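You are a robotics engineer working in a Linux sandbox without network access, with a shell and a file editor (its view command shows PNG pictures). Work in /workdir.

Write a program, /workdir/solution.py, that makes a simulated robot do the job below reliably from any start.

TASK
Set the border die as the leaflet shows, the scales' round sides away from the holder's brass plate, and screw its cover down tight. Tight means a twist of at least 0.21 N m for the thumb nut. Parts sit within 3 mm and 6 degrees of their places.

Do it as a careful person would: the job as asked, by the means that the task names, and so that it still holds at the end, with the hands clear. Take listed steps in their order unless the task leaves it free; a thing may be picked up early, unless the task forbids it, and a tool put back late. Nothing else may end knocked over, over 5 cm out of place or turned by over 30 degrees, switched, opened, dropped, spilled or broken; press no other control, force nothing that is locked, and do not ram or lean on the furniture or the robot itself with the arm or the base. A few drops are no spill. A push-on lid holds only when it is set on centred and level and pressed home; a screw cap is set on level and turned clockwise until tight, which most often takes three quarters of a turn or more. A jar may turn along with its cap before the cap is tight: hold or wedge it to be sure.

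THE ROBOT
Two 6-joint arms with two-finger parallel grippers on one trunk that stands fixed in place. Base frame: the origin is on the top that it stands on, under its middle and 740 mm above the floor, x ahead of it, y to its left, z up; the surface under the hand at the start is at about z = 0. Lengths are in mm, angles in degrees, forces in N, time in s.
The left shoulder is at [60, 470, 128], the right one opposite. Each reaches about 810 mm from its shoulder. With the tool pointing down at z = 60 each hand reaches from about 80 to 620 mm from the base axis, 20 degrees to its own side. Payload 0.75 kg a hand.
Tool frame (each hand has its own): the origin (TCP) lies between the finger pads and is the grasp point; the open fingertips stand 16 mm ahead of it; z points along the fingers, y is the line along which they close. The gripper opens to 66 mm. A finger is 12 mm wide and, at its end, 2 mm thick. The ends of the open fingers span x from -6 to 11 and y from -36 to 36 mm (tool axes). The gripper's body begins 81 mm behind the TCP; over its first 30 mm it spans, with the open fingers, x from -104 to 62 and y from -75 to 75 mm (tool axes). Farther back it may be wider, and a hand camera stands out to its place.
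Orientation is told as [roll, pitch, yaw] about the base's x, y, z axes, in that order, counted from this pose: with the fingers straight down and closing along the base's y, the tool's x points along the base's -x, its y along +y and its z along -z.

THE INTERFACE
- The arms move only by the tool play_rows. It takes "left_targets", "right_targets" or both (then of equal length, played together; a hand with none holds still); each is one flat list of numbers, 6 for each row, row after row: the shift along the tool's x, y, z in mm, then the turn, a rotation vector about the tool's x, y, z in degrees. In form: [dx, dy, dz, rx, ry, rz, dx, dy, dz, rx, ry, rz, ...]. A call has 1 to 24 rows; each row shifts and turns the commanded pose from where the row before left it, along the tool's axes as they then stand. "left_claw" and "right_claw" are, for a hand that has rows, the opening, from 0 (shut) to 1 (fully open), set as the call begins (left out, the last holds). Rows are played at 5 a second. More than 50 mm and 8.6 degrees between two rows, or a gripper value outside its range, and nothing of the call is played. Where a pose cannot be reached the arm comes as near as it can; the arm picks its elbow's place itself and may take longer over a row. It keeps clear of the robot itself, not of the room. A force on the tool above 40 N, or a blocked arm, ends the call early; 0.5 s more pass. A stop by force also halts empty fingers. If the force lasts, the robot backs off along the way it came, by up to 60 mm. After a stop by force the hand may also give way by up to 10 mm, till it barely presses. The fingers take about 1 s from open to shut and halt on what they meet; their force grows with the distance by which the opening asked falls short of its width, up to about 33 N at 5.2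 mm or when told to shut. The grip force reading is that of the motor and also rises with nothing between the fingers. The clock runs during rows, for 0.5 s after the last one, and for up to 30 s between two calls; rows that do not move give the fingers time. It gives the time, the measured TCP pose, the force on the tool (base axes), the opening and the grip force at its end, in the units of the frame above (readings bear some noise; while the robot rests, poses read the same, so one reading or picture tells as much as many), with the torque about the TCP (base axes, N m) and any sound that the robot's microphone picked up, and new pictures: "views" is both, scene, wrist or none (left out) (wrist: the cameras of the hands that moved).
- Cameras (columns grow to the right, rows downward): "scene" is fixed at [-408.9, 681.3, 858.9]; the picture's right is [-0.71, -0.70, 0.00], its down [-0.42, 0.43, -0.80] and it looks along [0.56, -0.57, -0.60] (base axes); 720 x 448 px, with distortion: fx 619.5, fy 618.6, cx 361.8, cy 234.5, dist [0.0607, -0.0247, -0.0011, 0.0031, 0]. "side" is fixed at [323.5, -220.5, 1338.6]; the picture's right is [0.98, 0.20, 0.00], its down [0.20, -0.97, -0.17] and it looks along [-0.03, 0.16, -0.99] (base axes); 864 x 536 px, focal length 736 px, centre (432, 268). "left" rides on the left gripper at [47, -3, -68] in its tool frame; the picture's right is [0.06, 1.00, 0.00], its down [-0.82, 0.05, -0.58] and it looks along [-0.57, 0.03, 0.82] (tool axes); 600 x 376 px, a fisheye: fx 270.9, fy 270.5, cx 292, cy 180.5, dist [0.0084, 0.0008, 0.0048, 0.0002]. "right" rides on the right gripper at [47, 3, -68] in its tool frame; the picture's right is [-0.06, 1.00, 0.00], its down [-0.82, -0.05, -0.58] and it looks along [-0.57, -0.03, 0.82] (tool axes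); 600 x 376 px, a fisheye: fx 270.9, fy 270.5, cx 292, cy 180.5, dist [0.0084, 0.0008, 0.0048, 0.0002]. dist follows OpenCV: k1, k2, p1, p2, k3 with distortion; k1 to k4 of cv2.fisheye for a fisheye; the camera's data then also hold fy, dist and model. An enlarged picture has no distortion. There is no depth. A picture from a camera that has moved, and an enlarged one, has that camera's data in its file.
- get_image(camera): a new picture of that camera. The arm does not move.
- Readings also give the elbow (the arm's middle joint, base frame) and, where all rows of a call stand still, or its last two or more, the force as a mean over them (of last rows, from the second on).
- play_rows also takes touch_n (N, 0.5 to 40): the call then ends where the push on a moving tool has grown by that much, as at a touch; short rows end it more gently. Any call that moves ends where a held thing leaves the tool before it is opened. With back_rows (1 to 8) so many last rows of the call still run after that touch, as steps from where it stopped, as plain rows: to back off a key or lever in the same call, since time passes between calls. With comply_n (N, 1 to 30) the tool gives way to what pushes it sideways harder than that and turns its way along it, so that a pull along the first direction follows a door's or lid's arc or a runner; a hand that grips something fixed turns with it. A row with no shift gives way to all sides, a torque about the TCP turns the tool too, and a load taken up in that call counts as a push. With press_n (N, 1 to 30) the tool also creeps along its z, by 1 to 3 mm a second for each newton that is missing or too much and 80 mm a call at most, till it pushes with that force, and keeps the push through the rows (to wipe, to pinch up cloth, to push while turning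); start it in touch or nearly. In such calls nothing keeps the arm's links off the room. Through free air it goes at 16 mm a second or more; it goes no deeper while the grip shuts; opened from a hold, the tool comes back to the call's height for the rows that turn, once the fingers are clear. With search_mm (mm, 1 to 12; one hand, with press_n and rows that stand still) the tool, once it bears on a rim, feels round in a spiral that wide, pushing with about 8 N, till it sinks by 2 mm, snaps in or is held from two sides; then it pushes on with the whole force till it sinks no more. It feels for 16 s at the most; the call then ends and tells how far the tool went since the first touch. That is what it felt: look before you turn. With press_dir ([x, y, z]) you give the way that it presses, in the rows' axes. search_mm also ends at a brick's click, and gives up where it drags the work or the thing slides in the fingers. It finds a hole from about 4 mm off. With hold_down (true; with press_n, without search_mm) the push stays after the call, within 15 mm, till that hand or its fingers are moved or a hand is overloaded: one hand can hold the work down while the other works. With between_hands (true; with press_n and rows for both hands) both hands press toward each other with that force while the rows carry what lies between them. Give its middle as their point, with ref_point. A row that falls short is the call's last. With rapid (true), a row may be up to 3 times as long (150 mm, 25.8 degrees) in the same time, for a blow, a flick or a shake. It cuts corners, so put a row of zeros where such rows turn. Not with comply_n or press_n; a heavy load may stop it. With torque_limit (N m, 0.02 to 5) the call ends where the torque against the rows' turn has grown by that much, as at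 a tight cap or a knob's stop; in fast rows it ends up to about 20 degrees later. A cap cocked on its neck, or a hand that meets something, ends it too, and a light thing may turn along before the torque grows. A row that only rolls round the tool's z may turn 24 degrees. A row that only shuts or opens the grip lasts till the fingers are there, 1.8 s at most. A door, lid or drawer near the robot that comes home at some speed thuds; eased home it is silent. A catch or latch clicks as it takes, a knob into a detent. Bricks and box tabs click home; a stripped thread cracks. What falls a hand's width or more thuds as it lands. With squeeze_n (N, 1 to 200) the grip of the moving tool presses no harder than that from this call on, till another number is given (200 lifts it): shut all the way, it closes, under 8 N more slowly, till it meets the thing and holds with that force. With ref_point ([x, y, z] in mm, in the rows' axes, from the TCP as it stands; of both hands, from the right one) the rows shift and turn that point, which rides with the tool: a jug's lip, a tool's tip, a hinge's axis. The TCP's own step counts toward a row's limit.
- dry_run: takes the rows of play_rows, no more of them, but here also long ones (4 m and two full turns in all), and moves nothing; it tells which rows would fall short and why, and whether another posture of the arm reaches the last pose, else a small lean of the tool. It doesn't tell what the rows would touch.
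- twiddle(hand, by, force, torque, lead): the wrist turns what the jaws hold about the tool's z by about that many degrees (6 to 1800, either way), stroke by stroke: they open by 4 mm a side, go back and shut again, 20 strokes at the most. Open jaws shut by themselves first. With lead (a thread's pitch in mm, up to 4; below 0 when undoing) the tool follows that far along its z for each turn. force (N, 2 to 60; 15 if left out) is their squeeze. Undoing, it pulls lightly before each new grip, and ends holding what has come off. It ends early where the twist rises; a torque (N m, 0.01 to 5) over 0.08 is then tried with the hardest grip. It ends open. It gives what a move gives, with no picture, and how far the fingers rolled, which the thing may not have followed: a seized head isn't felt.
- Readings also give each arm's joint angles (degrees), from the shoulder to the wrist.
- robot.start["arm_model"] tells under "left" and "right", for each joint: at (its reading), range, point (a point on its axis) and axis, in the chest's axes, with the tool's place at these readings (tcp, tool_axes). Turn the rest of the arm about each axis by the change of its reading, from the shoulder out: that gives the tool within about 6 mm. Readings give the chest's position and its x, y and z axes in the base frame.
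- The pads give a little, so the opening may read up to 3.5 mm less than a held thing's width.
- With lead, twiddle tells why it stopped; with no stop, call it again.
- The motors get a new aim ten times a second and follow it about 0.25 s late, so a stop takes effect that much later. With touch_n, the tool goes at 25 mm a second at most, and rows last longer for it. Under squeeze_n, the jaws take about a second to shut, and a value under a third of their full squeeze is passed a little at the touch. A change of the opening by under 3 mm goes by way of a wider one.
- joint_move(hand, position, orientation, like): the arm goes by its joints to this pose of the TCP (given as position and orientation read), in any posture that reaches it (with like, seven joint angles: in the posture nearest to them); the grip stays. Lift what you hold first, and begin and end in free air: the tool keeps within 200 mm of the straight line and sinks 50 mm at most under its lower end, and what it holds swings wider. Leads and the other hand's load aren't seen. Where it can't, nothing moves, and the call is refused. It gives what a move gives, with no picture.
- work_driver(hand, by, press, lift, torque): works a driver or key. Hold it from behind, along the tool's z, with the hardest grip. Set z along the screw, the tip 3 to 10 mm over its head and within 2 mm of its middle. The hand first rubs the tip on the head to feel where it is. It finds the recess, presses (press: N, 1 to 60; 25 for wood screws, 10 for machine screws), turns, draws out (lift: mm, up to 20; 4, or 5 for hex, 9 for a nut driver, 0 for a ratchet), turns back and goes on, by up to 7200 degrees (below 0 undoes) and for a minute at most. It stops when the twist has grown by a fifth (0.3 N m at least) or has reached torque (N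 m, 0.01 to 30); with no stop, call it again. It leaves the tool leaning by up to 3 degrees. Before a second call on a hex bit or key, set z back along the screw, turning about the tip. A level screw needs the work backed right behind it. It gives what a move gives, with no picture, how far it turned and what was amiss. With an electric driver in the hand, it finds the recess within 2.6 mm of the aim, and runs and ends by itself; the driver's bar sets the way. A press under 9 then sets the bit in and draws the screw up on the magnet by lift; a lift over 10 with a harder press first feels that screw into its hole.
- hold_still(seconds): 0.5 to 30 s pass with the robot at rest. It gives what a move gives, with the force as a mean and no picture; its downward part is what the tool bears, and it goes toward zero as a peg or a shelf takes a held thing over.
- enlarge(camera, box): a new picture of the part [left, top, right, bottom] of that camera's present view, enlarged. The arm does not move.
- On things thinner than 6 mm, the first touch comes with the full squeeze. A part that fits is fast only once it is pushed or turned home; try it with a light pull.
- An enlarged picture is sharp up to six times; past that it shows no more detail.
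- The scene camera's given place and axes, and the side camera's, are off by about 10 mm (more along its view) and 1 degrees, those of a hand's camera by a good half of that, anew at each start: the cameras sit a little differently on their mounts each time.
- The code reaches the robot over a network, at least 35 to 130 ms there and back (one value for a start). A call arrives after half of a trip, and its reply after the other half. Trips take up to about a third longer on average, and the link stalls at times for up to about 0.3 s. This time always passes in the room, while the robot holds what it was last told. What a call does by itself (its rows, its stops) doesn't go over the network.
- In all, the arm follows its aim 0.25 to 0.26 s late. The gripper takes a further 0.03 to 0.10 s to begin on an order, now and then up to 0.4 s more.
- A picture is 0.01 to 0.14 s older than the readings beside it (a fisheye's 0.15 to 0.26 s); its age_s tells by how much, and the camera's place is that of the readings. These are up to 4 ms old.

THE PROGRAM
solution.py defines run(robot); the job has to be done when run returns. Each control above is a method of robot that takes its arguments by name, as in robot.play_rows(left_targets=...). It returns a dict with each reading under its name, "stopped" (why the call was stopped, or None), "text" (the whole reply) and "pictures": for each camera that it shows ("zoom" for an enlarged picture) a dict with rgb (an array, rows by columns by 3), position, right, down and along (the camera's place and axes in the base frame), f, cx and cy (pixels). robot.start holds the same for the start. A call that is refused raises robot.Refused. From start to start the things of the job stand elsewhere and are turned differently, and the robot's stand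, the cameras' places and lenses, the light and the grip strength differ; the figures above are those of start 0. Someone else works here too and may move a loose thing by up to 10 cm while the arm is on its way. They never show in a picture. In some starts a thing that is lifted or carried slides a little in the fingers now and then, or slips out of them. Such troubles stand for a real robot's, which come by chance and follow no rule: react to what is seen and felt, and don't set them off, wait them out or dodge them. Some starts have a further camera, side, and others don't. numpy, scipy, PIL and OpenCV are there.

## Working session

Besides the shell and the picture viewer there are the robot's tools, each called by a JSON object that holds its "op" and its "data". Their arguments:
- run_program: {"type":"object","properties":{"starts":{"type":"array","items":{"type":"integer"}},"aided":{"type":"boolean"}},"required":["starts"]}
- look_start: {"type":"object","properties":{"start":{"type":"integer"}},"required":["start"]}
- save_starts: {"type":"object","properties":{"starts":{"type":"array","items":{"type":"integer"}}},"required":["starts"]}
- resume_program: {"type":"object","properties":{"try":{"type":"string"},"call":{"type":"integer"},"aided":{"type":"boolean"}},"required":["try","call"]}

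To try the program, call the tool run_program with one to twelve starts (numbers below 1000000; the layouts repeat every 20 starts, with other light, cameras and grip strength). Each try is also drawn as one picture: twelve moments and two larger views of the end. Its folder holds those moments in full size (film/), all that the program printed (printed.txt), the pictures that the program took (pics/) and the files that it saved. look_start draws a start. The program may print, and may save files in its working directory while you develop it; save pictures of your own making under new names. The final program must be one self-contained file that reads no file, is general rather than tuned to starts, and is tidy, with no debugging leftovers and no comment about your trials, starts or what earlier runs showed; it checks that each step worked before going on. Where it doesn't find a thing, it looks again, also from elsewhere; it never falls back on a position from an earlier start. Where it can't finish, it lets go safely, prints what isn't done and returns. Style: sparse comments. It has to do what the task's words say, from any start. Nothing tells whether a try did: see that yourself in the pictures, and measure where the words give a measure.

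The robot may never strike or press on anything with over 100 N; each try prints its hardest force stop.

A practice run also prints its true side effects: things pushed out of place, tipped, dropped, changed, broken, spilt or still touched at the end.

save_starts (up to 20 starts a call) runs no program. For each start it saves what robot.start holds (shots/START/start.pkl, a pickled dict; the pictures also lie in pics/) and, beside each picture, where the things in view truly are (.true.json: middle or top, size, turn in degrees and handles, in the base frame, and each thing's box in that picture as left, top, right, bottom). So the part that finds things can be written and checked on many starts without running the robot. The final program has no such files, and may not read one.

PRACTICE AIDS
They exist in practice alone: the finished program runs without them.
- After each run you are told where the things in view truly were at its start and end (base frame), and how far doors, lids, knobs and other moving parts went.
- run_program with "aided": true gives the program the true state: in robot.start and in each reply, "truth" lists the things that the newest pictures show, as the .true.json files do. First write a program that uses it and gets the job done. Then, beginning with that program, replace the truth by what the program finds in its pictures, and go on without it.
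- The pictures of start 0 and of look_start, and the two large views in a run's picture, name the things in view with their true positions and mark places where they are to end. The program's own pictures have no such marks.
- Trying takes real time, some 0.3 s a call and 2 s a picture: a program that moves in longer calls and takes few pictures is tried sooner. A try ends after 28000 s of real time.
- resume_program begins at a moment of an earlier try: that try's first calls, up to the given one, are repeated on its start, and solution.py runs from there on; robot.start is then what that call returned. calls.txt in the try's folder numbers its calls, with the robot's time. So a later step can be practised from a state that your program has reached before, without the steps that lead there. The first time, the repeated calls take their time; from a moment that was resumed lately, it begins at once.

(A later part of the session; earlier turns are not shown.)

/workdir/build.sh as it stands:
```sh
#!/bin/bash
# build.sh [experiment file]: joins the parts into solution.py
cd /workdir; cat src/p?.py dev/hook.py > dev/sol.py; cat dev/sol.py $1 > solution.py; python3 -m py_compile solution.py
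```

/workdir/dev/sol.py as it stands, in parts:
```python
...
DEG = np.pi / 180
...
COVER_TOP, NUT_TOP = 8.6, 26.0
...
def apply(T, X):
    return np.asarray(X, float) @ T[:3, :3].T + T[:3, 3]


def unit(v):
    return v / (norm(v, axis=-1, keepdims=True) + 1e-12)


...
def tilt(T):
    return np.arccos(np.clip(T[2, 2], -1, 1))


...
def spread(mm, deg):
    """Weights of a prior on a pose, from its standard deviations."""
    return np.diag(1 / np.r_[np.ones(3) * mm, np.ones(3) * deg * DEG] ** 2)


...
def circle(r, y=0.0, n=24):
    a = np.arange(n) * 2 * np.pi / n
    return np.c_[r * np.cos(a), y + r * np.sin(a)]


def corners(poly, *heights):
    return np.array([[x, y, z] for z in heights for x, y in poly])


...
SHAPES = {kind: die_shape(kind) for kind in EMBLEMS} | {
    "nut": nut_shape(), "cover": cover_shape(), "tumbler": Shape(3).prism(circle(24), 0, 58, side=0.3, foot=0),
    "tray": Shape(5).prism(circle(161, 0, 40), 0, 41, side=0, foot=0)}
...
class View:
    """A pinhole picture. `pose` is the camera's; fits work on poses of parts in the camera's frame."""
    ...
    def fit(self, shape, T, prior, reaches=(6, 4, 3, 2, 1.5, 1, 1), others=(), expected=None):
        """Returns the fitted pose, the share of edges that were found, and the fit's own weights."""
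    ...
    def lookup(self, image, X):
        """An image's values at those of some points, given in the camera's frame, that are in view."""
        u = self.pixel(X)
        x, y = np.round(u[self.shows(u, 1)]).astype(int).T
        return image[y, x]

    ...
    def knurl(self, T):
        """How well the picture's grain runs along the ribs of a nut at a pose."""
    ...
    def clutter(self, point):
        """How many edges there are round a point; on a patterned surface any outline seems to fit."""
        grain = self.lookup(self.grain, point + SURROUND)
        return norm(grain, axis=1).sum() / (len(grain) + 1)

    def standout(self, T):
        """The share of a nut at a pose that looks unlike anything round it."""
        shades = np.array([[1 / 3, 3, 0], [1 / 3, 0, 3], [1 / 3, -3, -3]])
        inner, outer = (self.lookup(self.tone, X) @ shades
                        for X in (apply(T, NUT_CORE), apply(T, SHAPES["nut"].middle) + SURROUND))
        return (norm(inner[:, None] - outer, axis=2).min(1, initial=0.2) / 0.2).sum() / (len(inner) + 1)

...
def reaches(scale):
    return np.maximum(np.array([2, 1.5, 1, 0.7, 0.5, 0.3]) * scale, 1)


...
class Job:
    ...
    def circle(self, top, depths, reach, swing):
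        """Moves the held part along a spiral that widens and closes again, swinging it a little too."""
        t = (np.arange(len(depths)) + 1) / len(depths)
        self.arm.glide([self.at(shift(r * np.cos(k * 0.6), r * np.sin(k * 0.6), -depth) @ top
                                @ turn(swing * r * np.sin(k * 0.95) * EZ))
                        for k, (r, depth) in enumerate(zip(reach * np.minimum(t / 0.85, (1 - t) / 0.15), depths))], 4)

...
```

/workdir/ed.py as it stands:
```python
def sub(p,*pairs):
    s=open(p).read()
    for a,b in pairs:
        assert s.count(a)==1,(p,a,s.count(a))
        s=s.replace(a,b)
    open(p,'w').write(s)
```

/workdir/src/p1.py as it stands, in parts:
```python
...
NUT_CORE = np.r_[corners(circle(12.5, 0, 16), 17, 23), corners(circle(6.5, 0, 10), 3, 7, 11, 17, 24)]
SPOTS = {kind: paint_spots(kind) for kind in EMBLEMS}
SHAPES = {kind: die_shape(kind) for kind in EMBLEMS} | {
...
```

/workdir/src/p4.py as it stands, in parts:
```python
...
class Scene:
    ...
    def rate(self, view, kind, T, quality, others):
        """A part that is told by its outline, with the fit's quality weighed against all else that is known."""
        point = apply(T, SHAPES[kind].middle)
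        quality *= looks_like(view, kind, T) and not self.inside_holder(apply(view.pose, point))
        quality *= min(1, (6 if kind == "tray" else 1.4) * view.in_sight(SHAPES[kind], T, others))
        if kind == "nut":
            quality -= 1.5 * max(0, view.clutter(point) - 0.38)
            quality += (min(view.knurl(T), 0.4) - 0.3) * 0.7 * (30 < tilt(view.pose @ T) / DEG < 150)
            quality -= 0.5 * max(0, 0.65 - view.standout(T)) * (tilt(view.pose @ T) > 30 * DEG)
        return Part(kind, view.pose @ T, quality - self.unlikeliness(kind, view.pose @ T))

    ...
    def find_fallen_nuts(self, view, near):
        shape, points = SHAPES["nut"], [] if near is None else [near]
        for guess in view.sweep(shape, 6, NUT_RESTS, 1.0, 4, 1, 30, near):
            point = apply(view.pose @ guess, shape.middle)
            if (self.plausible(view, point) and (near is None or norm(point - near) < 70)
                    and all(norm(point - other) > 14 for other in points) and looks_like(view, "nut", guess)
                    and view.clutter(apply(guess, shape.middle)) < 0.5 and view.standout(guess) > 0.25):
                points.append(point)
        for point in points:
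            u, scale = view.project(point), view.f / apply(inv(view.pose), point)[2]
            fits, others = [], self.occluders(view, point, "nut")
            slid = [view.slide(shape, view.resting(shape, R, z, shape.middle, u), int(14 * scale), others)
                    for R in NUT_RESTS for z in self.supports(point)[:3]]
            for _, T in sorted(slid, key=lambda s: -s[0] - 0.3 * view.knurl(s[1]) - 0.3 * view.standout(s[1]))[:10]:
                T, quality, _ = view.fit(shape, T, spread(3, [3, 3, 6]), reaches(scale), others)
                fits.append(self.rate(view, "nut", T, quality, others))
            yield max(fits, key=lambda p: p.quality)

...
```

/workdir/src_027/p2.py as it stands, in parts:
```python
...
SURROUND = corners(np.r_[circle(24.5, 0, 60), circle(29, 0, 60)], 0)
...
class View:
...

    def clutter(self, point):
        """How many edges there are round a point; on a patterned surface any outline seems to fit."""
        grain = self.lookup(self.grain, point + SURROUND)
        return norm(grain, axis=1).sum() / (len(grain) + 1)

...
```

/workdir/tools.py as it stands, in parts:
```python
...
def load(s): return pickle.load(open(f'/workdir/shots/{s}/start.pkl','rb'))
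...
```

```bash
cd /workdir && sed -n 251,620p src/p6.py
```

```text
        arm, self.part = self.arm, None
        arm.grip(min(arm.width + room, 66))
        self.back_off(arm.pose @ shift(z=-STANDOFF + 4))

    def back_off(self, goal):
        arm = self.arm
        if arm.solve(goal, arm.q) is None:
            arm.follow([arm.raised(arm.q, 40)], 10, 0.0)
        else:
            arm.glide([goal], 10)

    def holding(self, where):
        """The tool's pose that brings the held part to a pose."""
        return where @ inv(self.held)

    def set_down(self, target=None):
        """Sets the held part down at a pose, or on any free spot if its hold does not allow that one."""
        arm, part = self.arm, self.part
        for _ in range(3):
            planner = Planner(self.scene, self.arms, part, [arm.pose @ self.held])
            if target is None or planner.effort(arm, self.holding(target), arm.width) == np.inf:
                target = planner.refuge(arm, self.held)
            elif norm(untwist(inv(arm.pose) @ self.holding(shift(z=28) @ target))[:3]) < 20:
                break
            self.travel(arm, arm.ik(self.holding(shift(z=28) @ target)))
            held = self.in_hand(part, self.held) if self.gripping() else None
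            self.held = self.held if held is None else held
        with self.scene.trying(self.holding(target)):
            arm.glide([self.holding(shift(z=8) @ target)], 8, 0.5)
            arm.settle(self.holding(shift(z=8) @ target), 3.0, 2.0)
            arm.glide([self.holding(shift(z=-3) @ target)], 3)
        log("  down", untwist(inv(target) @ arm.pose @ self.held) / [1, 1, 1, DEG, DEG, DEG])
        part.pose = Part(part.kind, arm.pose @ self.held, 1).pose
        self.release()

    def put_away(self):
        """Frees the working hand: what it still holds is set down on a free spot."""
        arm = self.arm
        if not self.gripping():
            self.release(12 * (arm.reply[arm.name + "_gripper_force"] > 3))
            return
        self.back_off(shift(z=max(5, 80 - self.part.middle[2])) @ arm.pose)
        self.set_down()

    def fetch(self, kind, place, turns):
        """Picks up a part with a grip that can take it to its place; returns that place, turned to suit."""
        scene = self.scene
        goals = [scene.holder @ place @ turn(a * DEG * EZ) for a in turns]
        loose = [p for p in scene.parts if p.kind == kind and p.place is None]
        if not loose:
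            raise Trouble(f"no {kind} part was found")
        part = min(loose, key=lambda p: norm(p.middle - goals[0][:3, 3]))
        for _ in range(5):
            move = self.approach(part, goals)
            with scene.trying(part.pose @ move.grip.pose):
                self.pick(part, move.grip)
            if move.final:
                return inv(scene.holder) @ move.target
            self.set_down(move.target)
        raise Trouble(f"the {kind} part could not be stood up within reach")

    # ------------------------------------------------------------ assembling

    def at(self, local):
        """The tool's pose that brings the held part to a pose in the holder's frame."""
        return self.holding(self.scene.holder @ local)

    def depth(self, local):
        """How far the held part is below a pose in the holder's frame."""
        error = untwist(inv(self.scene.holder @ local) @ self.arm.pose @ self.held)
        log("  depth", error / [1, 1, 1, DEG, DEG, DEG], self.arm.reply[self.arm.name + "_force"])
        return (self.scene.holder @ local)[2, 3] - (self.arm.pose @ self.held)[2, 3]

    def hover(self, local):
        """Takes the held part to a pose over the holder, and measures both anew."""
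        arm, scene = self.arm, self.scene
        for _ in range(3):
            before = scene.holder
            if self.at(local)[2, 2] > -np.cos(38 * DEG):
                raise Trouble(f"the {self.part.kind} part has turned in the fingers")
            self.travel(arm, arm.ik(self.at(local)))
            view = arm.picture(WIDE)
            self.check_hold(view if self.part.kind == "cover" else None)
            self.locate_holder(view)
            if norm(apply(scene.holder, local[:3, 3]) - apply(before, local[:3, 3])) < 8:
                return
        raise Trouble("the holder does not stay in its place")

    def slip_in(self, place, corner):
        """Sinks one corner of a leaning die into the pocket, slides it into the pocket's corner and stands it up."""
        arm, floor = self.arm, RIM - POCKET_FLOOR

        def leaning(beyond, depth, lean):
            return (shift(*place[:3, 3] + (10 + beyond) * corner + (floor - depth) * EZ)
                    @ turn(np.cross(EZ, corner) * lean * DEG) @ pose(-10 * corner, place[:3, :3]))

        if any(arm.ik(self.at(leaning(-3.5, depth, 11))) is None for depth in (-12, 5)):
            return False
        self.hover(leaning(-3.5, -8, 11))
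        arm.settle(self.at(leaning(-3.5, -4, 11)), 1.5, 2.0, self.held[:3, 3], 4)
        arm.glide([self.at(leaning(-3.5, 3.5, 11))], 3, 0.5)
        self.depth(leaning(0, 0, 11))
        arm.glide([self.at(leaning(4, 5, 11))], 1.5)
        self.depth(leaning(0, 0, 11))
        arm.glide([self.at(leaning(3, 8, 9)), self.at(leaning(1.5, 10.5, 5))], 2)
        if self.depth(leaning(0, 5, 5)) > 0:
            arm.glide([self.at(leaning(0.5, floor, 1.5)), self.at(leaning(0, floor + 3.5, 0))], 2)
            if self.depth(place) > -2.5:
                return True
        arm.glide([shift(z=self.depth(place) + floor + 8) @ arm.pose], 6)
        return False

    def feel_on(self, top, swing):
        """Slides the held part lightly round on the studs' tops until it sinks over them."""
        arm = self.arm
        arm.settle(self.at(shift(z=3) @ top), 0.7, 1.5, self.held[:3, 3], 6)
        for reach in (0, 2.5, 4):
            self.circle(top, [2.5] * (40 if reach else 1), reach, swing)
            arm.glide([self.at(shift(z=-11) @ top)], 2)
            if self.depth(top) > 5.2:
                return True
            arm.glide([self.at(shift(z=2) @ top)], 4)
        arm.glide([self.at(shift(z=10) @ top)], 6)
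        return False

    def circle(self, top, depths, reach, swing):
        """Moves the held part along a spiral that widens and closes again, swinging it a little too."""
        t = (np.arange(len(depths)) + 1) / len(depths)
        self.arm.glide([self.at(shift(r * np.cos(k * 0.6), r * np.sin(k * 0.6), -depth) @ top
                                @ turn(swing * r * np.sin(k * 0.95) * EZ))
                        for k, (r, depth) in enumerate(zip(reach * np.minimum(t / 0.85, (1 - t) / 0.15), depths))], 4)

    def leave(self, place, room=14):
        """Lets the part go at its place, and checks by sight that it sits there."""
        part, scene = self.part, self.scene
        part.place, part.pose = place, scene.holder @ place
        self.release(room)
        view = self.arm.picture(WIDE)
        self.locate_holder(view)
        if not scene.sits(view, part) and self.inspect([part]):
            part.place = None
            raise Trouble(f"the {part.kind} part does not sit in its place")

    def set_die(self, pocket):
        kind = ORDER[pocket]
        place = self.fetch(kind, shift(0, POCKETS[pocket], POCKET_FLOOR), [0] if kind == "red" else range(0, 360, 90))
        lean = -self.at(place)[:3, 2] + 0.1 * unit(self.at(place)[:3, 3] - self.arm.pivots[1])
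        ways = sorted(corners(square(2), 0), key=lambda corner: lean @ self.scene.holder[:3, :3] @ corner)
        if not any(self.slip_in(place, ways[k]) for k in (0, 1, 0, 2)):
            raise Trouble(f"the {kind} die did not go into its pocket")
        self.leave(place)

    def set_cover(self):
        place = self.fetch("cover", shift(z=COVER_SEAT), (0, 180))
        top = shift(z=STUD_TOP - place[2, 3]) @ place
        for _ in range(3):
            self.hover(shift(-48, 0, 10) @ top)
            self.arm.glide([self.at(shift(z=8) @ top)], 10, 0.5)
            if self.feel_on(top, 0.25 * DEG):
                break
        else:
            raise Trouble("the cover did not go onto the studs")
        self.circle(top, np.linspace(11, STUD_TOP - place[2, 3] + 3, 12), 1.0, 0.25 * DEG)
        self.depth(place)
        self.leave(place)

    def set_nut(self, stud):
        place = self.fetch("nut", shift(0, STUDS[stud], NUT_SEAT + THREAD), range(0, 360, 30))
        arm, nut, top = self.arm, self.part, shift(z=STUD_TOP - place[2, 3]) @ place
        for _ in range(3):
            self.hover(shift(z=9) @ top)
            if self.feel_on(top, 0):
                break
        else:
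            raise Trouble("a nut did not go onto its stud")
        arm.glide([self.at(shift(z=-2) @ place)], 2)
        self.depth(place)
        self.leave(place, 11)
        self.nuts[stud] = nut, arm

    def around(self, nut, height=TWIRL):
        """The tool's pose, turned as it is now, with its origin on a nut's stud at a height over the cover."""
        point = apply(self.scene.holder, [*nut.place[:2, 3], NUT_SEAT + height])
        return pose(point, rot(heading(self.arm.pose @ pose(R=DOWN)) * EZ) @ DOWN)

    def above(self, nut):
        """The tool's pose over a nut from which the camera sees it and the holder."""
        inward = unit((self.scene.holder[:3, 3] - nut.pose[:3, 3]) * [1, 1, 0])
        return pose(nut.pose[:3, 3] + (NUT_TOP + 50) * EZ, np.c_[inward, np.cross(inward, EZ), -EZ])

    def reach_for(self, stud):
        """Brings the open fingers down around a nut, one on each side of the holder."""
        nut, arm = self.nuts[stud]
        for _ in range(4):
            way = untwist(inv(arm.pose) @ self.above(nut))
            if norm(way[:3]) > 12 or norm(way[3:]) > 10 * DEG:
                self.travel(arm, arm.ik(self.above(nut)), claw=41)
            before = nut.middle
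            self.locate_holder(arm.picture(WIDE))
            if norm(nut.middle - before) < 8:
                break
        near = self.around(nut, nut.place[2, 3] - NUT_SEAT + NUT_TOP + 21)
        arm.glide([near], 10, 0.5, claw=41)
        arm.settle(near, 2.0, 2.5)
        arm.feel_to(self.around(nut), 5)
        return nut, arm

    def grip_nut(self, nut, height):
        arm = self.arm
        arm.settle(self.around(nut, height), 1.1, 1.8, rounds=4)
        arm.grip(0)
        if abs(arm.width - GRIPS["nut"][0].width) > 2.5:
            raise Trouble("a nut is not between the fingers")

    def off_centre(self, nut):
        return norm((self.arm.pose[:3, 3] - nut.pose[:3, 3])[:2])

    def run_down(self, stud):
        """Screws a nut down to just above the cover, which would tip if it were pressed at one end alone."""
        nut, arm = self.reach_for(stud)
        while (left := (nut.place[2, 3] - NUT_SEAT) / PITCH * 2 * np.pi) > 45 * DEG:
            arm.roll(-STROKE, 23 * DEG)
            self.grip_nut(nut, TWIRL)
            stopped = arm.roll(min(left - STROKE, STROKE), 16 * DEG, torque_limit=0.1)
            nut.place = shift(z=-PITCH * (arm.rolled + STROKE) / (2 * np.pi)) @ nut.place
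            nut.pose = self.scene.holder @ nut.place
            log("  stroke", nut.place[2, 3], arm.pose[:3, 3] - self.around(nut)[:3, 3], arm.reply[arm.name + "_torque"], arm.width)
            if self.off_centre(nut) > 4:
                raise Trouble("a nut worked its way out of the fingers")
            arm.grip(41)
            if stopped and left < 2 * STROKE:
                break
            if stopped:
                raise Trouble("a nut does not run freely")
        self.withdraw(nut)
        view = arm.picture(WIDE)
        self.locate_holder(view)
        error = self.scene.misfit(view, nut)
        if error is not None and error[2] > 2:
            nut.place = shift(z=error[2] - 0.5) @ nut.place
            raise Trouble("a nut did not go down its stud")

    def withdraw(self, nut):
        if not self.arm.synced:
            self.arm.sync()
        self.arm.glide([self.around(nut, TWIRL + 30)], 10, 0.5)
        if (q := self.arm.ik(self.above(nut))) is not None:
            self.arm.follow([q])

    def tighten(self, stud):
        """Turns a nut in short strokes until it takes the twist; returns how far the fingers went round."""
        nut, arm = self.reach_for(stud)
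        across, twists = (arm.rolled + np.pi / 2) % np.pi - np.pi / 2, []

        def tight():
            """The readings are noisy, and they stop rising once the fingers slip."""
            hard = sorted(t for t in twists if t > 0.7 * TIGHT)
            return len(hard) > 3 and hard[-4] > (1.3 if len(hard) < 16 else 1.05) * TIGHT

        while not tight() and len(twists) < 80:
            arm.roll(across - 37 * DEG, 23 * DEG)
            arm.idle.append(arm.strain(across - 30 * DEG))
            self.grip_nut(nut, TWIRL - 6)
            for angle in range(-20, 31, 10):
                twists.append(arm.strain(across + angle * DEG) - np.median(arm.idle))
                log("  twist", len(twists), twists[-1], np.median(arm.idle), (arm.aim - arm.read)[5] / DEG, self.off_centre(nut), arm.reply[arm.name + "_gripper_force"])
                if tight() or self.off_centre(nut) > 2.5:
                    break
            arm.grip(41)
        if not tight():
            raise Trouble("a nut could not be made tight")
        nut.place = shift(0, STUDS[stud], NUT_SEAT - 0.5)
        self.withdraw(nut)
        return 10 * len(twists)

    def tighten_both(self):
        """Takes the nuts in turn, since the one eases the other, until one is found still tight."""
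        for k in range(4):
            if self.attempt(self.tighten, 1 - k % 2) <= 160 and k > 1:
                return

    def inspect(self, doubtful=None):
        """Looks the holder over from several sides; returns the parts that are not seen in their places."""
        scene = self.scene
        doubtful = doubtful or [part for part in scene.parts if part.place is not None]
        for arm in sorted(self.arms, key=lambda a: a not in self.out):
            for y, yaw in ((50, 0), (-50, 0), (50, 40), (-50, -40)):
                q = self.vantage(arm, apply(scene.holder, [0, y * arm.side, 40]), 150, yaw * DEG)
                if doubtful and q is not None:
                    view = self.look_from(arm, q)
                    self.locate_holder(view)
                    doubtful = [part for part in doubtful if not scene.sits(view, part)]
        return doubtful

    def set_dies(self):
        for _ in range(3):
            for pocket, y in enumerate(POCKETS):
                if not any(p.place is not None and abs(p.place[1, 3] - y) < 5 for p in self.scene.parts):
                    self.attempt(self.set_die, pocket)
                    checkpoint(self, "die%d" % pocket)
            doubtful = self.inspect()
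            if not doubtful:
                return
            log("DOUBT", [p.kind for p in doubtful])
            for part in doubtful:
                part.place = None
        raise Trouble("a die does not sit in its pocket")

    def set_nuts(self):
        for stud in range(2):
            self.attempt(self.set_nut, stud)
            self.attempt(self.run_down, stud)

    def check_all(self):
        doubtful = self.inspect()
        if doubtful:
            raise Trouble("not seen in its place: " + ", ".join(part.kind for part in doubtful))

    def prepare(self):
        for arm in self.arms:
            self.park(arm)
            arm.measure_friction()
        for arm in self.arms:
            self.attempt(self.calibrate_arm, arm)
        log("calibrated", [a.offset / DEG for a in self.arms], self.scene.holder[:3, 3])
        self.attempt(self.survey)

    def attempt(self, step, *arguments):
        """Does a step; after trouble, frees the hand, looks the bench over and tries again."""
        for tries in range(8):
            try:
                if tries and self.scene.board is not None:
                    self.put_away()
                    self.survey()
                return step(*arguments)
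            except (Trouble, self.robot.Refused) as trouble:
                log("TROUBLE", trouble)
                last = trouble
        raise last

    def stand_clear(self):
        if self.part or self.arm.reply[self.arm.name + "_gripper_force"] > 3:
            self.put_away()
        for arm in list(self.out):
            self.park(arm)


def run(robot):
    robot = Log(robot)
    job = Job(robot)
    steps = {"finding the parts": job.prepare, "setting the dies": job.set_dies,
             "setting the cover": lambda: job.attempt(job.set_cover), "running the nuts down": job.set_nuts,
             "tightening the nuts": job.tighten_both, "the last check": job.check_all}
    try:
        for name, step in list(steps.items()):
            step()
            del steps[name]
            checkpoint(job, name.replace(" ", "_"))
        print("The border die is set and both nuts are tight.")
    except (Trouble, robot.Refused) as trouble:
        print(f"Stopped: {trouble}. Not done: {', '.join(steps)}.")
        log("STOPPED", trouble)
    try:
        job.stand_clear()
    except (Trouble, robot.Refused) as trouble:
        print(f"The hands could not be taken clear: {trouble}.")
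```

```bash
cd /workdir && cat t59.py; echo ------; cat t60.py; echo -----; cat t63.py; ls -la /tmp/c1.pkl; cat lg.sh; cat ed.py; ls runs | tail -30
```

```text
# collects nut candidates with crops and labels
from ev import *
import multiprocessing as mp, time
def crop(v,u,h):
    x0,y0=(u-h).astype(int); M=np.array([[1,0,-x0],[0,1,-y0]],float)
    return dict(rgb=cv2.warpAffine(v.rgb,M,(2*h,2*h),flags=cv2.INTER_NEAREST),free=cv2.warpAffine(v.free,M,(2*h,2*h),flags=cv2.INTER_NEAREST),f=v.f,centre=v.centre-[x0,y0],pose=v.pose)
def one(f):
    cv2.setNumThreads(1); out=[]; R=pickle.load(open(f,'rb')); stocks=[r for r in R if r['what']=='stock']
    first=True
    for r in R:
        if r['what']=='stock':
            tr=[t for t in r['truth'] if t['name']=='thumb nut']
            odd=any(t['tilt']>10 for t in tr)
            if not(odd or r is stocks[-1]): continue
            sc=scene_of(r['after']); sc.parts=[p for p in sc.parts if p.kind!='nut' or p.place is not None]; jobs=[(unpack(v),None) for v in r['views'][:8]]
        elif r['what']=='look' and r['kind']=='nut':
            tr=[t for t in r['truth'] or [] if t['name']=='thumb nut']; sc=scene_of(r['scene']); jobs=[(unpack(r['view']),apply(r['before'],SHAPES['nut'].middle))]
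        else: continue
        for i,(v,near) in enumerate(jobs):
            for p in sc.find(v,'nut',near,True):
                if p.quality<.38: continue
                t=min(tr,key=lambda t:norm(t['centre']-p.middle)) if tr else None
                T=inv(v.pose)@p.pose; s=v.f/apply(T,p.shape.middle)[2]
                out.append(dict(id=f.split('/')[1]+':%d/%d'%(r['n'],i),close=near is not None,q=p.quality,pose=p.pose,t=t,d=norm(t['centre']-p.middle) if t else 999,crop=crop(v,v.project(p.middle),int(42*s)),others=sc.occluders(v,p.middle,'nut') and None))
    print(f,len(out),flush=True); return out
if __name__=='__main__':
    with mp.Pool(int(sys.argv[3]) if len(sys.argv)>3 else 1) as p: C=sum(p.map(one,sorted(glob.glob('runs/'+sys.argv[1]+'/rec.pkl')),1),[])
    pickle.dump(C,open(sys.argv[2],'wb'))
------
from ev import *
C=sum((pickle.load(open(f,'rb')) for f in sys.argv[1].split(',')),[]); S=SHAPES['nut']
CORE=np.r_[corners(circle(12.5,0,16),17,23),corners(circle(6.5,0,10),3,7,11,17,24)]
def standout(v,T,k=3,th=.2):
    def tones(X):
        u=v.pixel(X); x,y=np.round(u[v.shows(u)]).astype(int).T; t=v.tone[y,x]
        return np.c_[t.mean(1),k*(t[:,0]-t[:,2]),k*(t[:,1]-t[:,2])]
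    inner=tones(apply(T,CORE)); outer=tones(apply(T,S.middle)+corners(np.r_[circle(25,0,60),circle(30,0,60)],0))
    if len(inner)<5 or len(outer)<5: return 0
    return np.minimum(norm(inner[:,None]-outer,axis=2).min(1)/th,1).mean()
rows=[]
for c in C:
    d=c['crop']; v=View(d['rgb'],d['f'],d['centre'],d['pose'],d['free']); T=inv(v.pose)@c['pose']; tl=tilt(c['pose'])/DEG
    good=c['d']<7 and abs(tl-c['t']['tilt'])<15; lab_='good' if good else 'near' if c['d']<25 else 'false'
    rows.append((lab_,c['q'],standout(v,T),v.knurl(T),v.clutter(apply(T,S.middle)),tl,c,v,T))
for L in ('good','near','false'):
    for nm,sel in (('up',lambda t:t<30),('lie',lambda t:30<t<150),('down',lambda t:t>150)):
        X=np.array([r[1:5] for r in rows if r[0]==L and sel(r[5])])
        if len(X): print(L,nm,len(X),'q',np.percentile(X[:,0],[0,10,50,90,100]),'so',np.percentile(X[:,1],[0,10,50,90,100]),'kn',np.percentile(X[:,2],[0,10,50,90,100]))
def show(rs,name):
    ims=[]
    for r in rs[:24]:
        im=cv2.resize(overlay(r[7],[(S,r[8])],k=3),(220,220),interpolation=cv2.INTER_AREA); im=lab(im,'%.2f s%.2f k%.2f'%r[1:4]); cv2.putText(im,r[6]['id'][1:3]+r[6]['id'][9:],(4,212),0,.45,(255,255,0),1); ims.append(im)
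    save(name,tile(ims,6))
show(sorted([r for r in rows if r[0]=='false'],key=lambda r:-r[1]-.5*min(r[2],.5)),'s.png')
show(sorted([r for r in rows if r[0]=='good'],key=lambda r:r[1]+.5*min(r[2],.5)),'s2.png')
-----
# close looks at nuts: with the present code, against the truth
from ev import *
import multiprocessing as mp
def one(r):
    cv2.setNumThreads(1)
    v=unpack(r['view']); j=job_of(r,v); part=j.scene.parts[r['index']]; part.quality=1; before=part.middle
    t=true_of(r,'nut',before); sol.log=lambda *a: LOGS.append(a); LOGS.clear()
    try: j.look_at(j.arm,part); q=LOGS[-1][2]
    except Trouble: q=0
    d=np.array(t['centre'])-part.middle if t else np.ones(3)*999; real=t and norm(t['centre']-before)<70
    T=inv(v.pose)@part.pose; s=v.f/apply(T,part.shape.middle)[2]
    im=cv2.resize(overlay(v,[(part.shape,T)],v.project(part.middle),int(32*s),2),(220,220),interpolation=cv2.INTER_AREA)
    return r['id'],q,real,t and t['tilt'],tilt(part.pose)/DEG,d,lab(im,'%s %.2f'%(r['id'][2:],q)),v.knurl(T),v.standout(T)
if __name__=='__main__':
    R=[r for r in recs('look',sys.argv[1]) if r['kind']=='nut' and (len(sys.argv)>2 or r['out'] is None or tilt(r['out'])>.3 or tilt(r['before'])>.3)]
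    with mp.Pool(2) as p: O=p.map(one,R,1)
    for o in O:
        bad=bool(o[2])!=(o[1]>0) or o[2] and abs(o[3]-o[4])>12
        if bad or o[1]<.62: print('BAD' if bad else '   ',o[0],'q %.2f'%o[1],o[2],o[3],round(o[4]),o[5].round(),'kn %.2f so %.2f'%o[7:])
    print(len(O),np.percentile([o[1] for o in O if o[2]],[0,5,25,50]))
    save('s.png',tile([o[6] for o in sorted(O,key=lambda o:o[1]-(o[2] and abs(o[3]-o[4])>12))[:24]],6))
-rw-r--r-- 1 agent agent 31281522 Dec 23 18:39 /tmp/c1.pkl
#!/bin/bash
# lg.sh RUN [grep -v pattern]
cat /workdir/runs/$1*/log.txt | grep -v "${2:-settle\|\[pic\|  go \|  track}" | sed 's/  */ /g; s/\[ /[/g; s/ \]/]/g; s/; the commanded pose is now the measured one//g; s/stopped in row//g' | cut -c1-${3:-230}
def sub(p,*pairs):
    s=open(p).read()
    for a,b in pairs:
        assert s.count(a)==1,(p,a,s.count(a))
        s=s.replace(a,b)
    open(p,'w').write(s)
025_start54
025_start55
025_start56
025_start57
025_start58
025_start59
025_start61
025_start62
025_start63
025_start70
026_start60
026_start65
026_start66
026_start67
026_start68
026_start69
026_start71
026_start72
026_start73
026_start74
026_start81
026_start82
027_start100
027_start101
027_start103
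027_start106
027_start109
027_start111
027_start114
027_start118
```

```bash
cd /workdir && ./build.sh && cat ev.py | head -60 && cat > t64.py <<'EOF'
from ev import *
C=pickle.load(open('/tmp/c1.pkl','rb')); S=SHAPES['nut']
FACE=corners(np.r_[circle(8,0,16),circle(10.5,0,20)],NUT_TOP)
rows=[]
for c in C:
    d=c['crop']; v=View(d['rgb'],d['f'],d['centre'],d['pose'],d['free']); T=inv(v.pose)@c['pose']; tl=tilt(c['pose'])/DEG
    good=c['d']<7 and abs(tl-c['t']['tilt'])<15; L='good' if good else 'near' if c['d']<25 else 'false'
    s=v.f/apply(T,S.middle)[2]
    T,q,_=v.fit(S,T,spread(3,[3,3,6]),reaches(s)[2:])
    facing=unit(inv(T)[:3,3]-S.middle)[2]
    g=v.lookup(v.grain,apply(T,FACE)); fg=norm(g,axis=1).mean() if len(g) else 0
    rows.append((L,q,v.standout(T),v.knurl(T),v.clutter(apply(T,S.middle)),tl,facing,fg,c['q'],c['close'],c['id'],c['pose'][:3,3]))
pickle.dump(rows,open('/tmp/rows.pkl','wb'))
for L in ('good','near','false'):
    for nm,sel in (('up',lambda r:r[5]<30),('lie face',lambda r:30<r[5]<150 and r[6]>.45),('lie',lambda r:30<r[5]<150 and r[6]<=.45),('down',lambda r:r[5]>150)):
        X=np.array([r[1:9] for r in rows if r[0]==L and sel(r)])
        P=lambda k: np.percentile(X[:,k],[0,10,50,90,100])
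        if len(X): print(L,nm,len(X),'q',P(0),'so',P(1),'kn',P(2),'fg',P(6))
EOF
python3 t64.py
```

```text
import sys; from tools import *
import sol; from sol import *
LOGS=[]
sol.log=lambda *a: LOGS.append(a)
NAME={'red':'red scale die','blue':'blue ring die','green':'green star die','yellow':'yellow diamond die','nut':'thumb nut','cover':'slotted cover','tumbler':'tumbler','tray':'unfinished tray'}
def unpack(d):
    rgb=cv2.imdecode(d['rgb'],1); return View(rgb,d['f'],d['centre'],d['pose'],np.unpackbits(d['free'])[:rgb.shape[0]*rgb.shape[1]].reshape(rgb.shape[:2]))
def scene_of(d):
    s=Scene(); s.holder,s.board,s.fixed,s.ghosts=d['holder'],d['board'],list(d['fixed']),list(d['ghosts'])
    if 'leaflet' in d: s.leaflet=d['leaflet']
    else: s.leaflet,s.fixed=s.fixed[3:],s.fixed[:3]
    for k,T,pl in d['parts']:
        p=Part(k,T,1); p.pose,p.place=T,pl; s.parts.append(p)
    return s
def recs(what,pat='0*'):
    for f in sorted(glob.glob('runs/'+pat+'/rec.pkl')):
        for r in pickle.load(open(f,'rb')):
            if r['what']==what: r['id']=f.split('/')[1].replace('_start','/')+':%d'%r['n']; yield r
def true_of(r,kind,point):
    ts=[t for t in r['truth'] or [] if t['name']==NAME[kind]]
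    return min(ts,key=lambda t:norm(t['centre']-point)) if ts else None
class A: pass
def job_of(r,v):
    j=Job.__new__(Job); j.scene=scene_of(r['scene']); j.arm=A(); j.arm.picture=lambda *a,**k:v; j.part=None
    j.arm.mount=r.get('mount'); j.arm.pose=r.get('tool'); return j
def deg(T): return untwist(T)/[1,1,1,DEG,DEG,DEG]
good up 79 q [0.64 0.67 0.82 0.93 0.99] so [0.24 0.27 0.64 0.98 0.99] kn [-0.39 -0.25  0.02  0.25  0.25] fg [0.01 0.02 0.04 0.12 0.26]
good lie face 3 q [0.78 0.79 0.82 0.82 0.82] so [0.96 0.96 0.97 0.98 0.98] kn [0.25 0.25 0.25 0.25 0.25] fg [0.02 0.02 0.03 0.03 0.03]
good lie 15 q [0.58 0.66 0.75 0.82 0.84] so [0.71 0.73 0.8  0.87 0.91] kn [0.41 0.45 0.47 0.53 0.55] fg [0.25 0.29 0.33 0.47 0.58]
good down 4 q [0.82 0.83 0.86 0.87 0.87] so [0.93 0.94 0.96 0.99 0.99] kn [-0.26 -0.25  0.02  0.25  0.25] fg [0.48 0.49 0.54 0.58 0.58]
near up 24 q [0.39 0.41 0.48 0.64 0.65] so [0.29 0.38 0.62 0.89 0.94] kn [-0.37 -0.33 -0.02  0.25  0.25] fg [0.41 0.43 0.49 0.6  0.61]
near lie face 13 q [0.42 0.44 0.55 0.78 0.83] so [0.39 0.39 0.57 0.8  0.85] kn [0.02 0.1  0.3  0.32 0.35] fg [0.04 0.1  0.46 0.53 0.6 ]
near lie 12 q [0.43 0.49 0.58 0.67 0.69] so [0.34 0.42 0.69 0.92 0.93] kn [0.07 0.11 0.21 0.31 0.36] fg [0.2  0.21 0.39 0.57 0.67]
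near down 22 q [0.39 0.43 0.49 0.64 0.65] so [0.19 0.24 0.72 0.95 0.99] kn [-0.29 -0.01  0.25  0.25  0.25] fg [0.03 0.05 0.21 0.34 0.48]
false up 73 q [0.33 0.39 0.48 0.68 0.76] so [0.09 0.22 0.42 0.82 0.93] kn [-0.4  -0.23  0.03  0.28  0.31] fg [0.24 0.38 0.46 0.6  0.67]
false lie face 15 q [0.44 0.45 0.55 0.68 0.69] so [0.15 0.17 0.28 0.58 0.71] kn [0.14 0.26 0.32 0.49 0.59] fg [0.32 0.36 0.46 0.6  0.69]
false lie 320 q [0.3  0.46 0.62 0.73 0.81] so [0.05 0.11 0.2  0.45 0.95] kn [-0.18  0.02  0.13  0.34  0.53] fg [0.   0.33 0.76 0.95 0.98]
false down 9 q [0.37 0.39 0.46 0.62 0.64] so [0.15 0.17 0.22 0.32 0.43] kn [0.04 0.06 0.15 0.39 0.39] fg [0.32 0.34 0.46 0.56 0.73]
```

```bash
cd /workdir && cp -r src src_027b && python3 - <<'EOF'
from ed import sub
sub('src/p2.py',('''    def clutter(self, point):
        """How many edges there are round a point; on a patterned surface any outline seems to fit."""
        grain = self.lookup(self.grain, point + SURROUND)
''','''    def clutter(self, X):
        """How many edges there are at some points; on a patterned surface any outline seems to fit."""
        grain = self.lookup(self.grain, X)
'''))
sub('src/p1.py',('''SPOTS = {kind''','''NUT_FACE = corners(np.r_[circle(8, 0, 16), circle(10.5, 0, 20)], NUT_TOP)
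SPOTS = {kind'''))
sub('src/p4.py',('''            quality -= 1.5 * max(0, view.clutter(point) - 0.38)
            quality += (min(view.knurl(T), 0.4) - 0.3) * 0.7 * (30 < tilt(view.pose @ T) / DEG < 150)
            quality -= 0.5 * max(0, 0.65 - view.standout(T)) * (tilt(view.pose @ T) > 30 * DEG)
''','''            quality -= 1.5 * max(0, view.clutter(point + SURROUND) - 0.38)
            if unit(-point) @ T[:3, 2] > 0.45:  # its plain face is in view
                quality -= 0.8 * max(0, view.clutter(apply(T, NUT_FACE)) - 0.2)
            elif (lean := tilt(view.pose @ T) / DEG) > 30:
                quality += 0.7 * (min(view.knurl(T), 0.4) - 0.3) * (lean < 150) - 0.5 * max(0, 0.65 - view.standout(T))
'''),('view.clutter(apply(guess, shape.middle)) < 0.5','view.clutter(apply(guess, shape.middle) + SURROUND) < 0.5'))
EOF
./build.sh && time python3 t63.py '02[4-7]_*'; cat t46.py
```

```text
    026/60:472 q 0.00 False 180 0 [ 73. 211.   0.] kn 0.25 so 0.48
BAD 026/69:308 q 0.00 True 90 0 [69.  8.  2.] kn 0.23 so 0.03
    026/69:330 q 0.00 False 90 72 [122. 121.  14.] kn 0.14 so 0.16
    026/69:422 q 0.00 False 90 72 [122. 120.  11.] kn 0.22 so 0.18
    026/69:450 q 0.00 False 90 0 [ 74. 339.  14.] kn 0.24 so 0.37
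    027/100:452 q 0.00 False 68 71 [ 92. 212.  12.] kn -0.01 so 0.52
BAD 027/100:575 q 0.00 True 90 90 [-8.  1. -3.] kn 0.04 so 0.46
BAD 027/111:468 q 0.65 True 68 87 [ 3. -0.  0.] kn 0.45 so 0.92
35 [0.   0.28 0.73 0.8 ]
from ev import *
import time
def one(r):
    sc=scene_of(r['scene']); sc.shunned=[]; views=[unpack(v) for v in r['views']]; t0=time.process_time()
    miss=sc.take_stock(views); out=[]
    T=[]
    for t in r['truth']:
        if t['name'] in NAME.values() and not any(norm(np.subtract(t['centre'],u['centre']))<3 for u in T): T.append(t)
    used=[]; qs={}
    for p in sc.parts:
        ts=[t for t in T if t['name']==NAME[p.kind]]
        t=min(ts,key=lambda t:norm(t['centre']-p.middle)) if ts else None
        d=norm(t['centre']-p.middle) if t else 999
        if d<25: used.append(t)
        if p.place is not None: continue
        qs.setdefault(p.kind if p.kind not in HUES else 'die',[]).append(p.quality)
        if d>11 or abs(tilt(p.pose)/DEG-t['tilt'])>8: out.append('BAD %s q%.2f %s d%.0f tilt %.0f/%s'%(p.kind,p.quality,p.middle.round(),d,tilt(p.pose)/DEG,t and t['tilt']))
    lost=[(t['name'][:5],t['centre'],t['tilt']) for t in T if not any(t is u for u in used) and not (t['name']=='tumbler')]
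    return '%s n=%d %.0fs %s tumb %d %s %s %s'%(r['id'],len(views),time.process_time()-t0,' '.join('%s %.2f'%(k,min(v)) for k,v in qs.items() if k!='tumbler'),len(qs.get('tumbler',[])),miss or '',out or '',lost or '')
if __name__=='__main__':
    import multiprocessing as mp
    cv2.setNumThreads(1); R=[]; seen={}
    for r in recs('stock',sys.argv[1] if len(sys.argv)>1 else '0*'):
        k=r['id'].split(':')[0]; seen[k]=seen.get(k,0)+1
        if seen[k]<=2: R.append(r)
    with mp.Pool(2) as p:
        for l in p.imap(one,R): print(l,flush=True)
real	0m39.129s
user	1m14.052s
sys	0m0.998s
```

View /workdir/v/s.png

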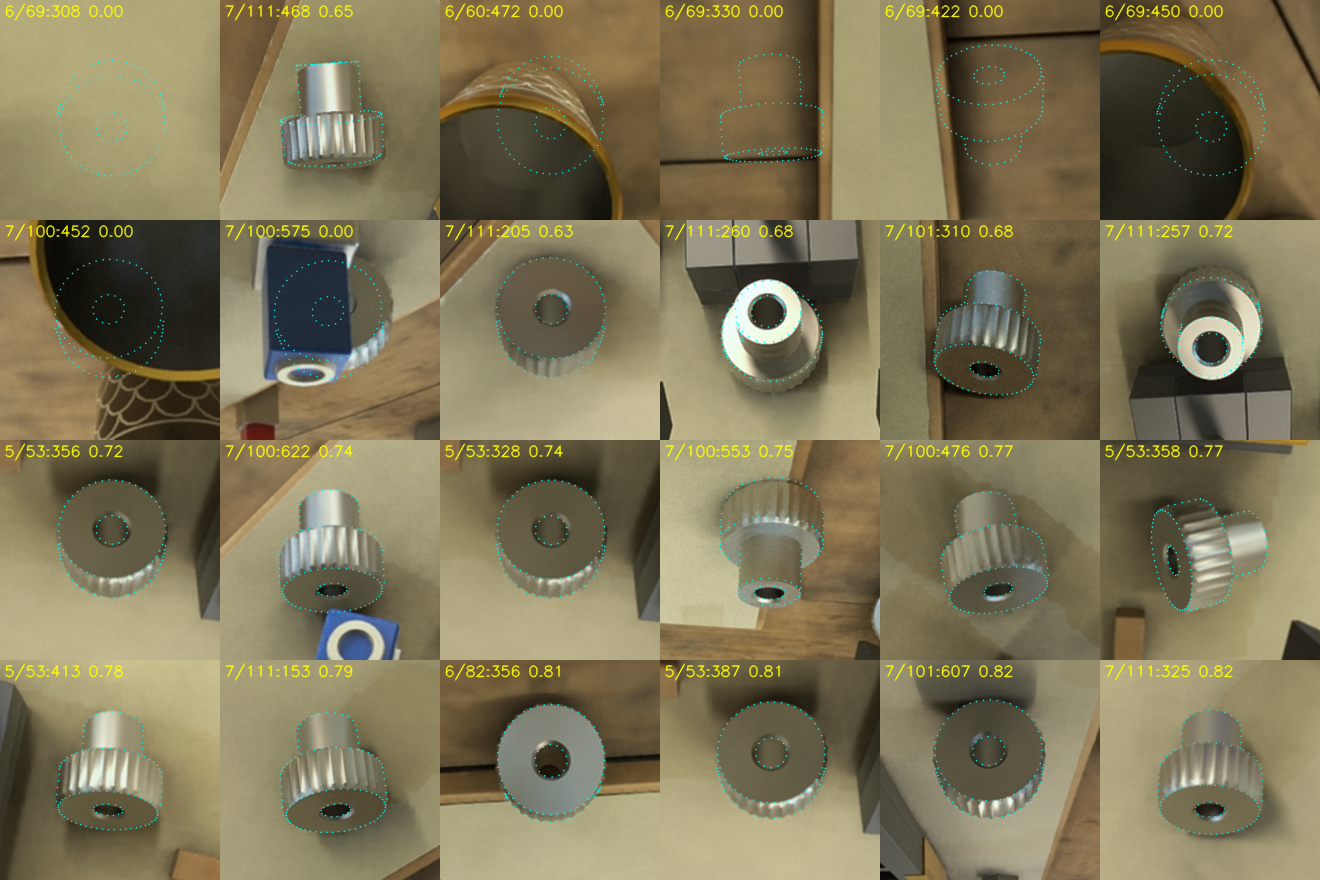

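```bash
cd /workdir && ls runs/*/rec.pkl | wc -l; time timeout 560 python3 t46.py '02[67]_*'
```

```text
32
026/60:58 n=8 16s tray 0.89 cover 0.87 die 0.90 nut 0.78 tumb 1  ['BAD green q0.97 [ 461. -207.   22.] d3 tilt 90/60'] 
026/60:213 n=8 16s tray 0.89 cover 0.89 die 0.90 nut 0.77 tumb 2   
026/65:58 n=8 15s tray 0.84 cover 0.91 die 0.88 nut 0.84 tumb 1   
026/65:298 n=8 4s tray 0.85 nut 0.84 tumb 1   
026/66:58 n=8 16s tray 0.88 cover 0.91 die 0.92 nut 0.86 tumb 3  ['BAD tumbler q0.63 [ 234. -323.   31.] d13 tilt 0/0'] 
026/67:58 n=8 15s tray 0.87 cover 0.91 die 0.91 nut 0.89 tumb 1   
026/68:58 n=8 16s tray 0.89 cover 0.91 die 0.92 nut 0.88 tumb 2   
026/69:58 n=8 16s tray 0.88 cover 0.90 die 0.85 nut 0.88 tumb 3   
026/69:130 n=8 16s tray 0.88 cover 0.91 die 0.83 nut 0.88 tumb 2   
026/71:58 n=8 14s tray 0.89 cover 0.93 die 0.92 nut 0.89 tumb 3   
026/71:135 n=8 14s tray 0.89 cover 0.93 die 0.90 nut 0.90 tumb 4   
026/72:58 n=8 14s tray 0.89 cover 0.92 die 0.93 nut 0.85 tumb 4   
026/73:58 n=8 15s tray 0.89 cover 0.91 die 0.85 nut 0.84 tumb 4  ['BAD red q0.91 [191.  34.  34.] d12 tilt 0/0'] 
026/74:58 n=8 15s tray 0.87 cover 0.91 die 0.88 nut 0.85 tumb 3   
026/74:130 n=8 15s tray 0.89 cover 0.91 die 0.87 nut 0.83 tumb 3  ['BAD green q0.87 [ 441. -224.   23.] d4 tilt 37/46'] 
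026/81:58 n=8 17s tray 0.87 cover 0.91 die 0.88 nut 0.86 tumb 4   
026/82:58 n=8 40s tray 0.85 cover 0.90 die 0.91 nut 0.82 tumb 3  ['BAD red q0.96 [447. 113.  24.] d15 tilt 0/0'] 
027/100:58 n=8 16s tray 0.89 cover 0.91 die 0.91 nut 0.79 tumb 3   
027/100:93 n=8 46s tray 0.89 cover 0.90 die 0.92 nut 0.79 tumb 3 ['nut']  [('thumb', [405.0, 371.0, 13.0], 69)]
027/101:58 n=8 16s tray 0.89 cover 0.92 die 0.94 nut 0.91 tumb 2   
027/101:109 n=8 15s tray 0.89 cover 0.92 die 0.92 nut 0.90 tumb 4  ['BAD green q0.92 [ 458. -135.   21.] d7 tilt 88/72'] 
027/111:58 n=8 14s tray 0.82 cover 0.88 die 0.92 nut 0.88 tumb 4   
027/111:93 n=8 43s tray 0.89 cover 0.89 die 0.90 nut 0.78 tumb 1   
real	3m49.996s
user	7m7.442s
sys	0m2.381s
```

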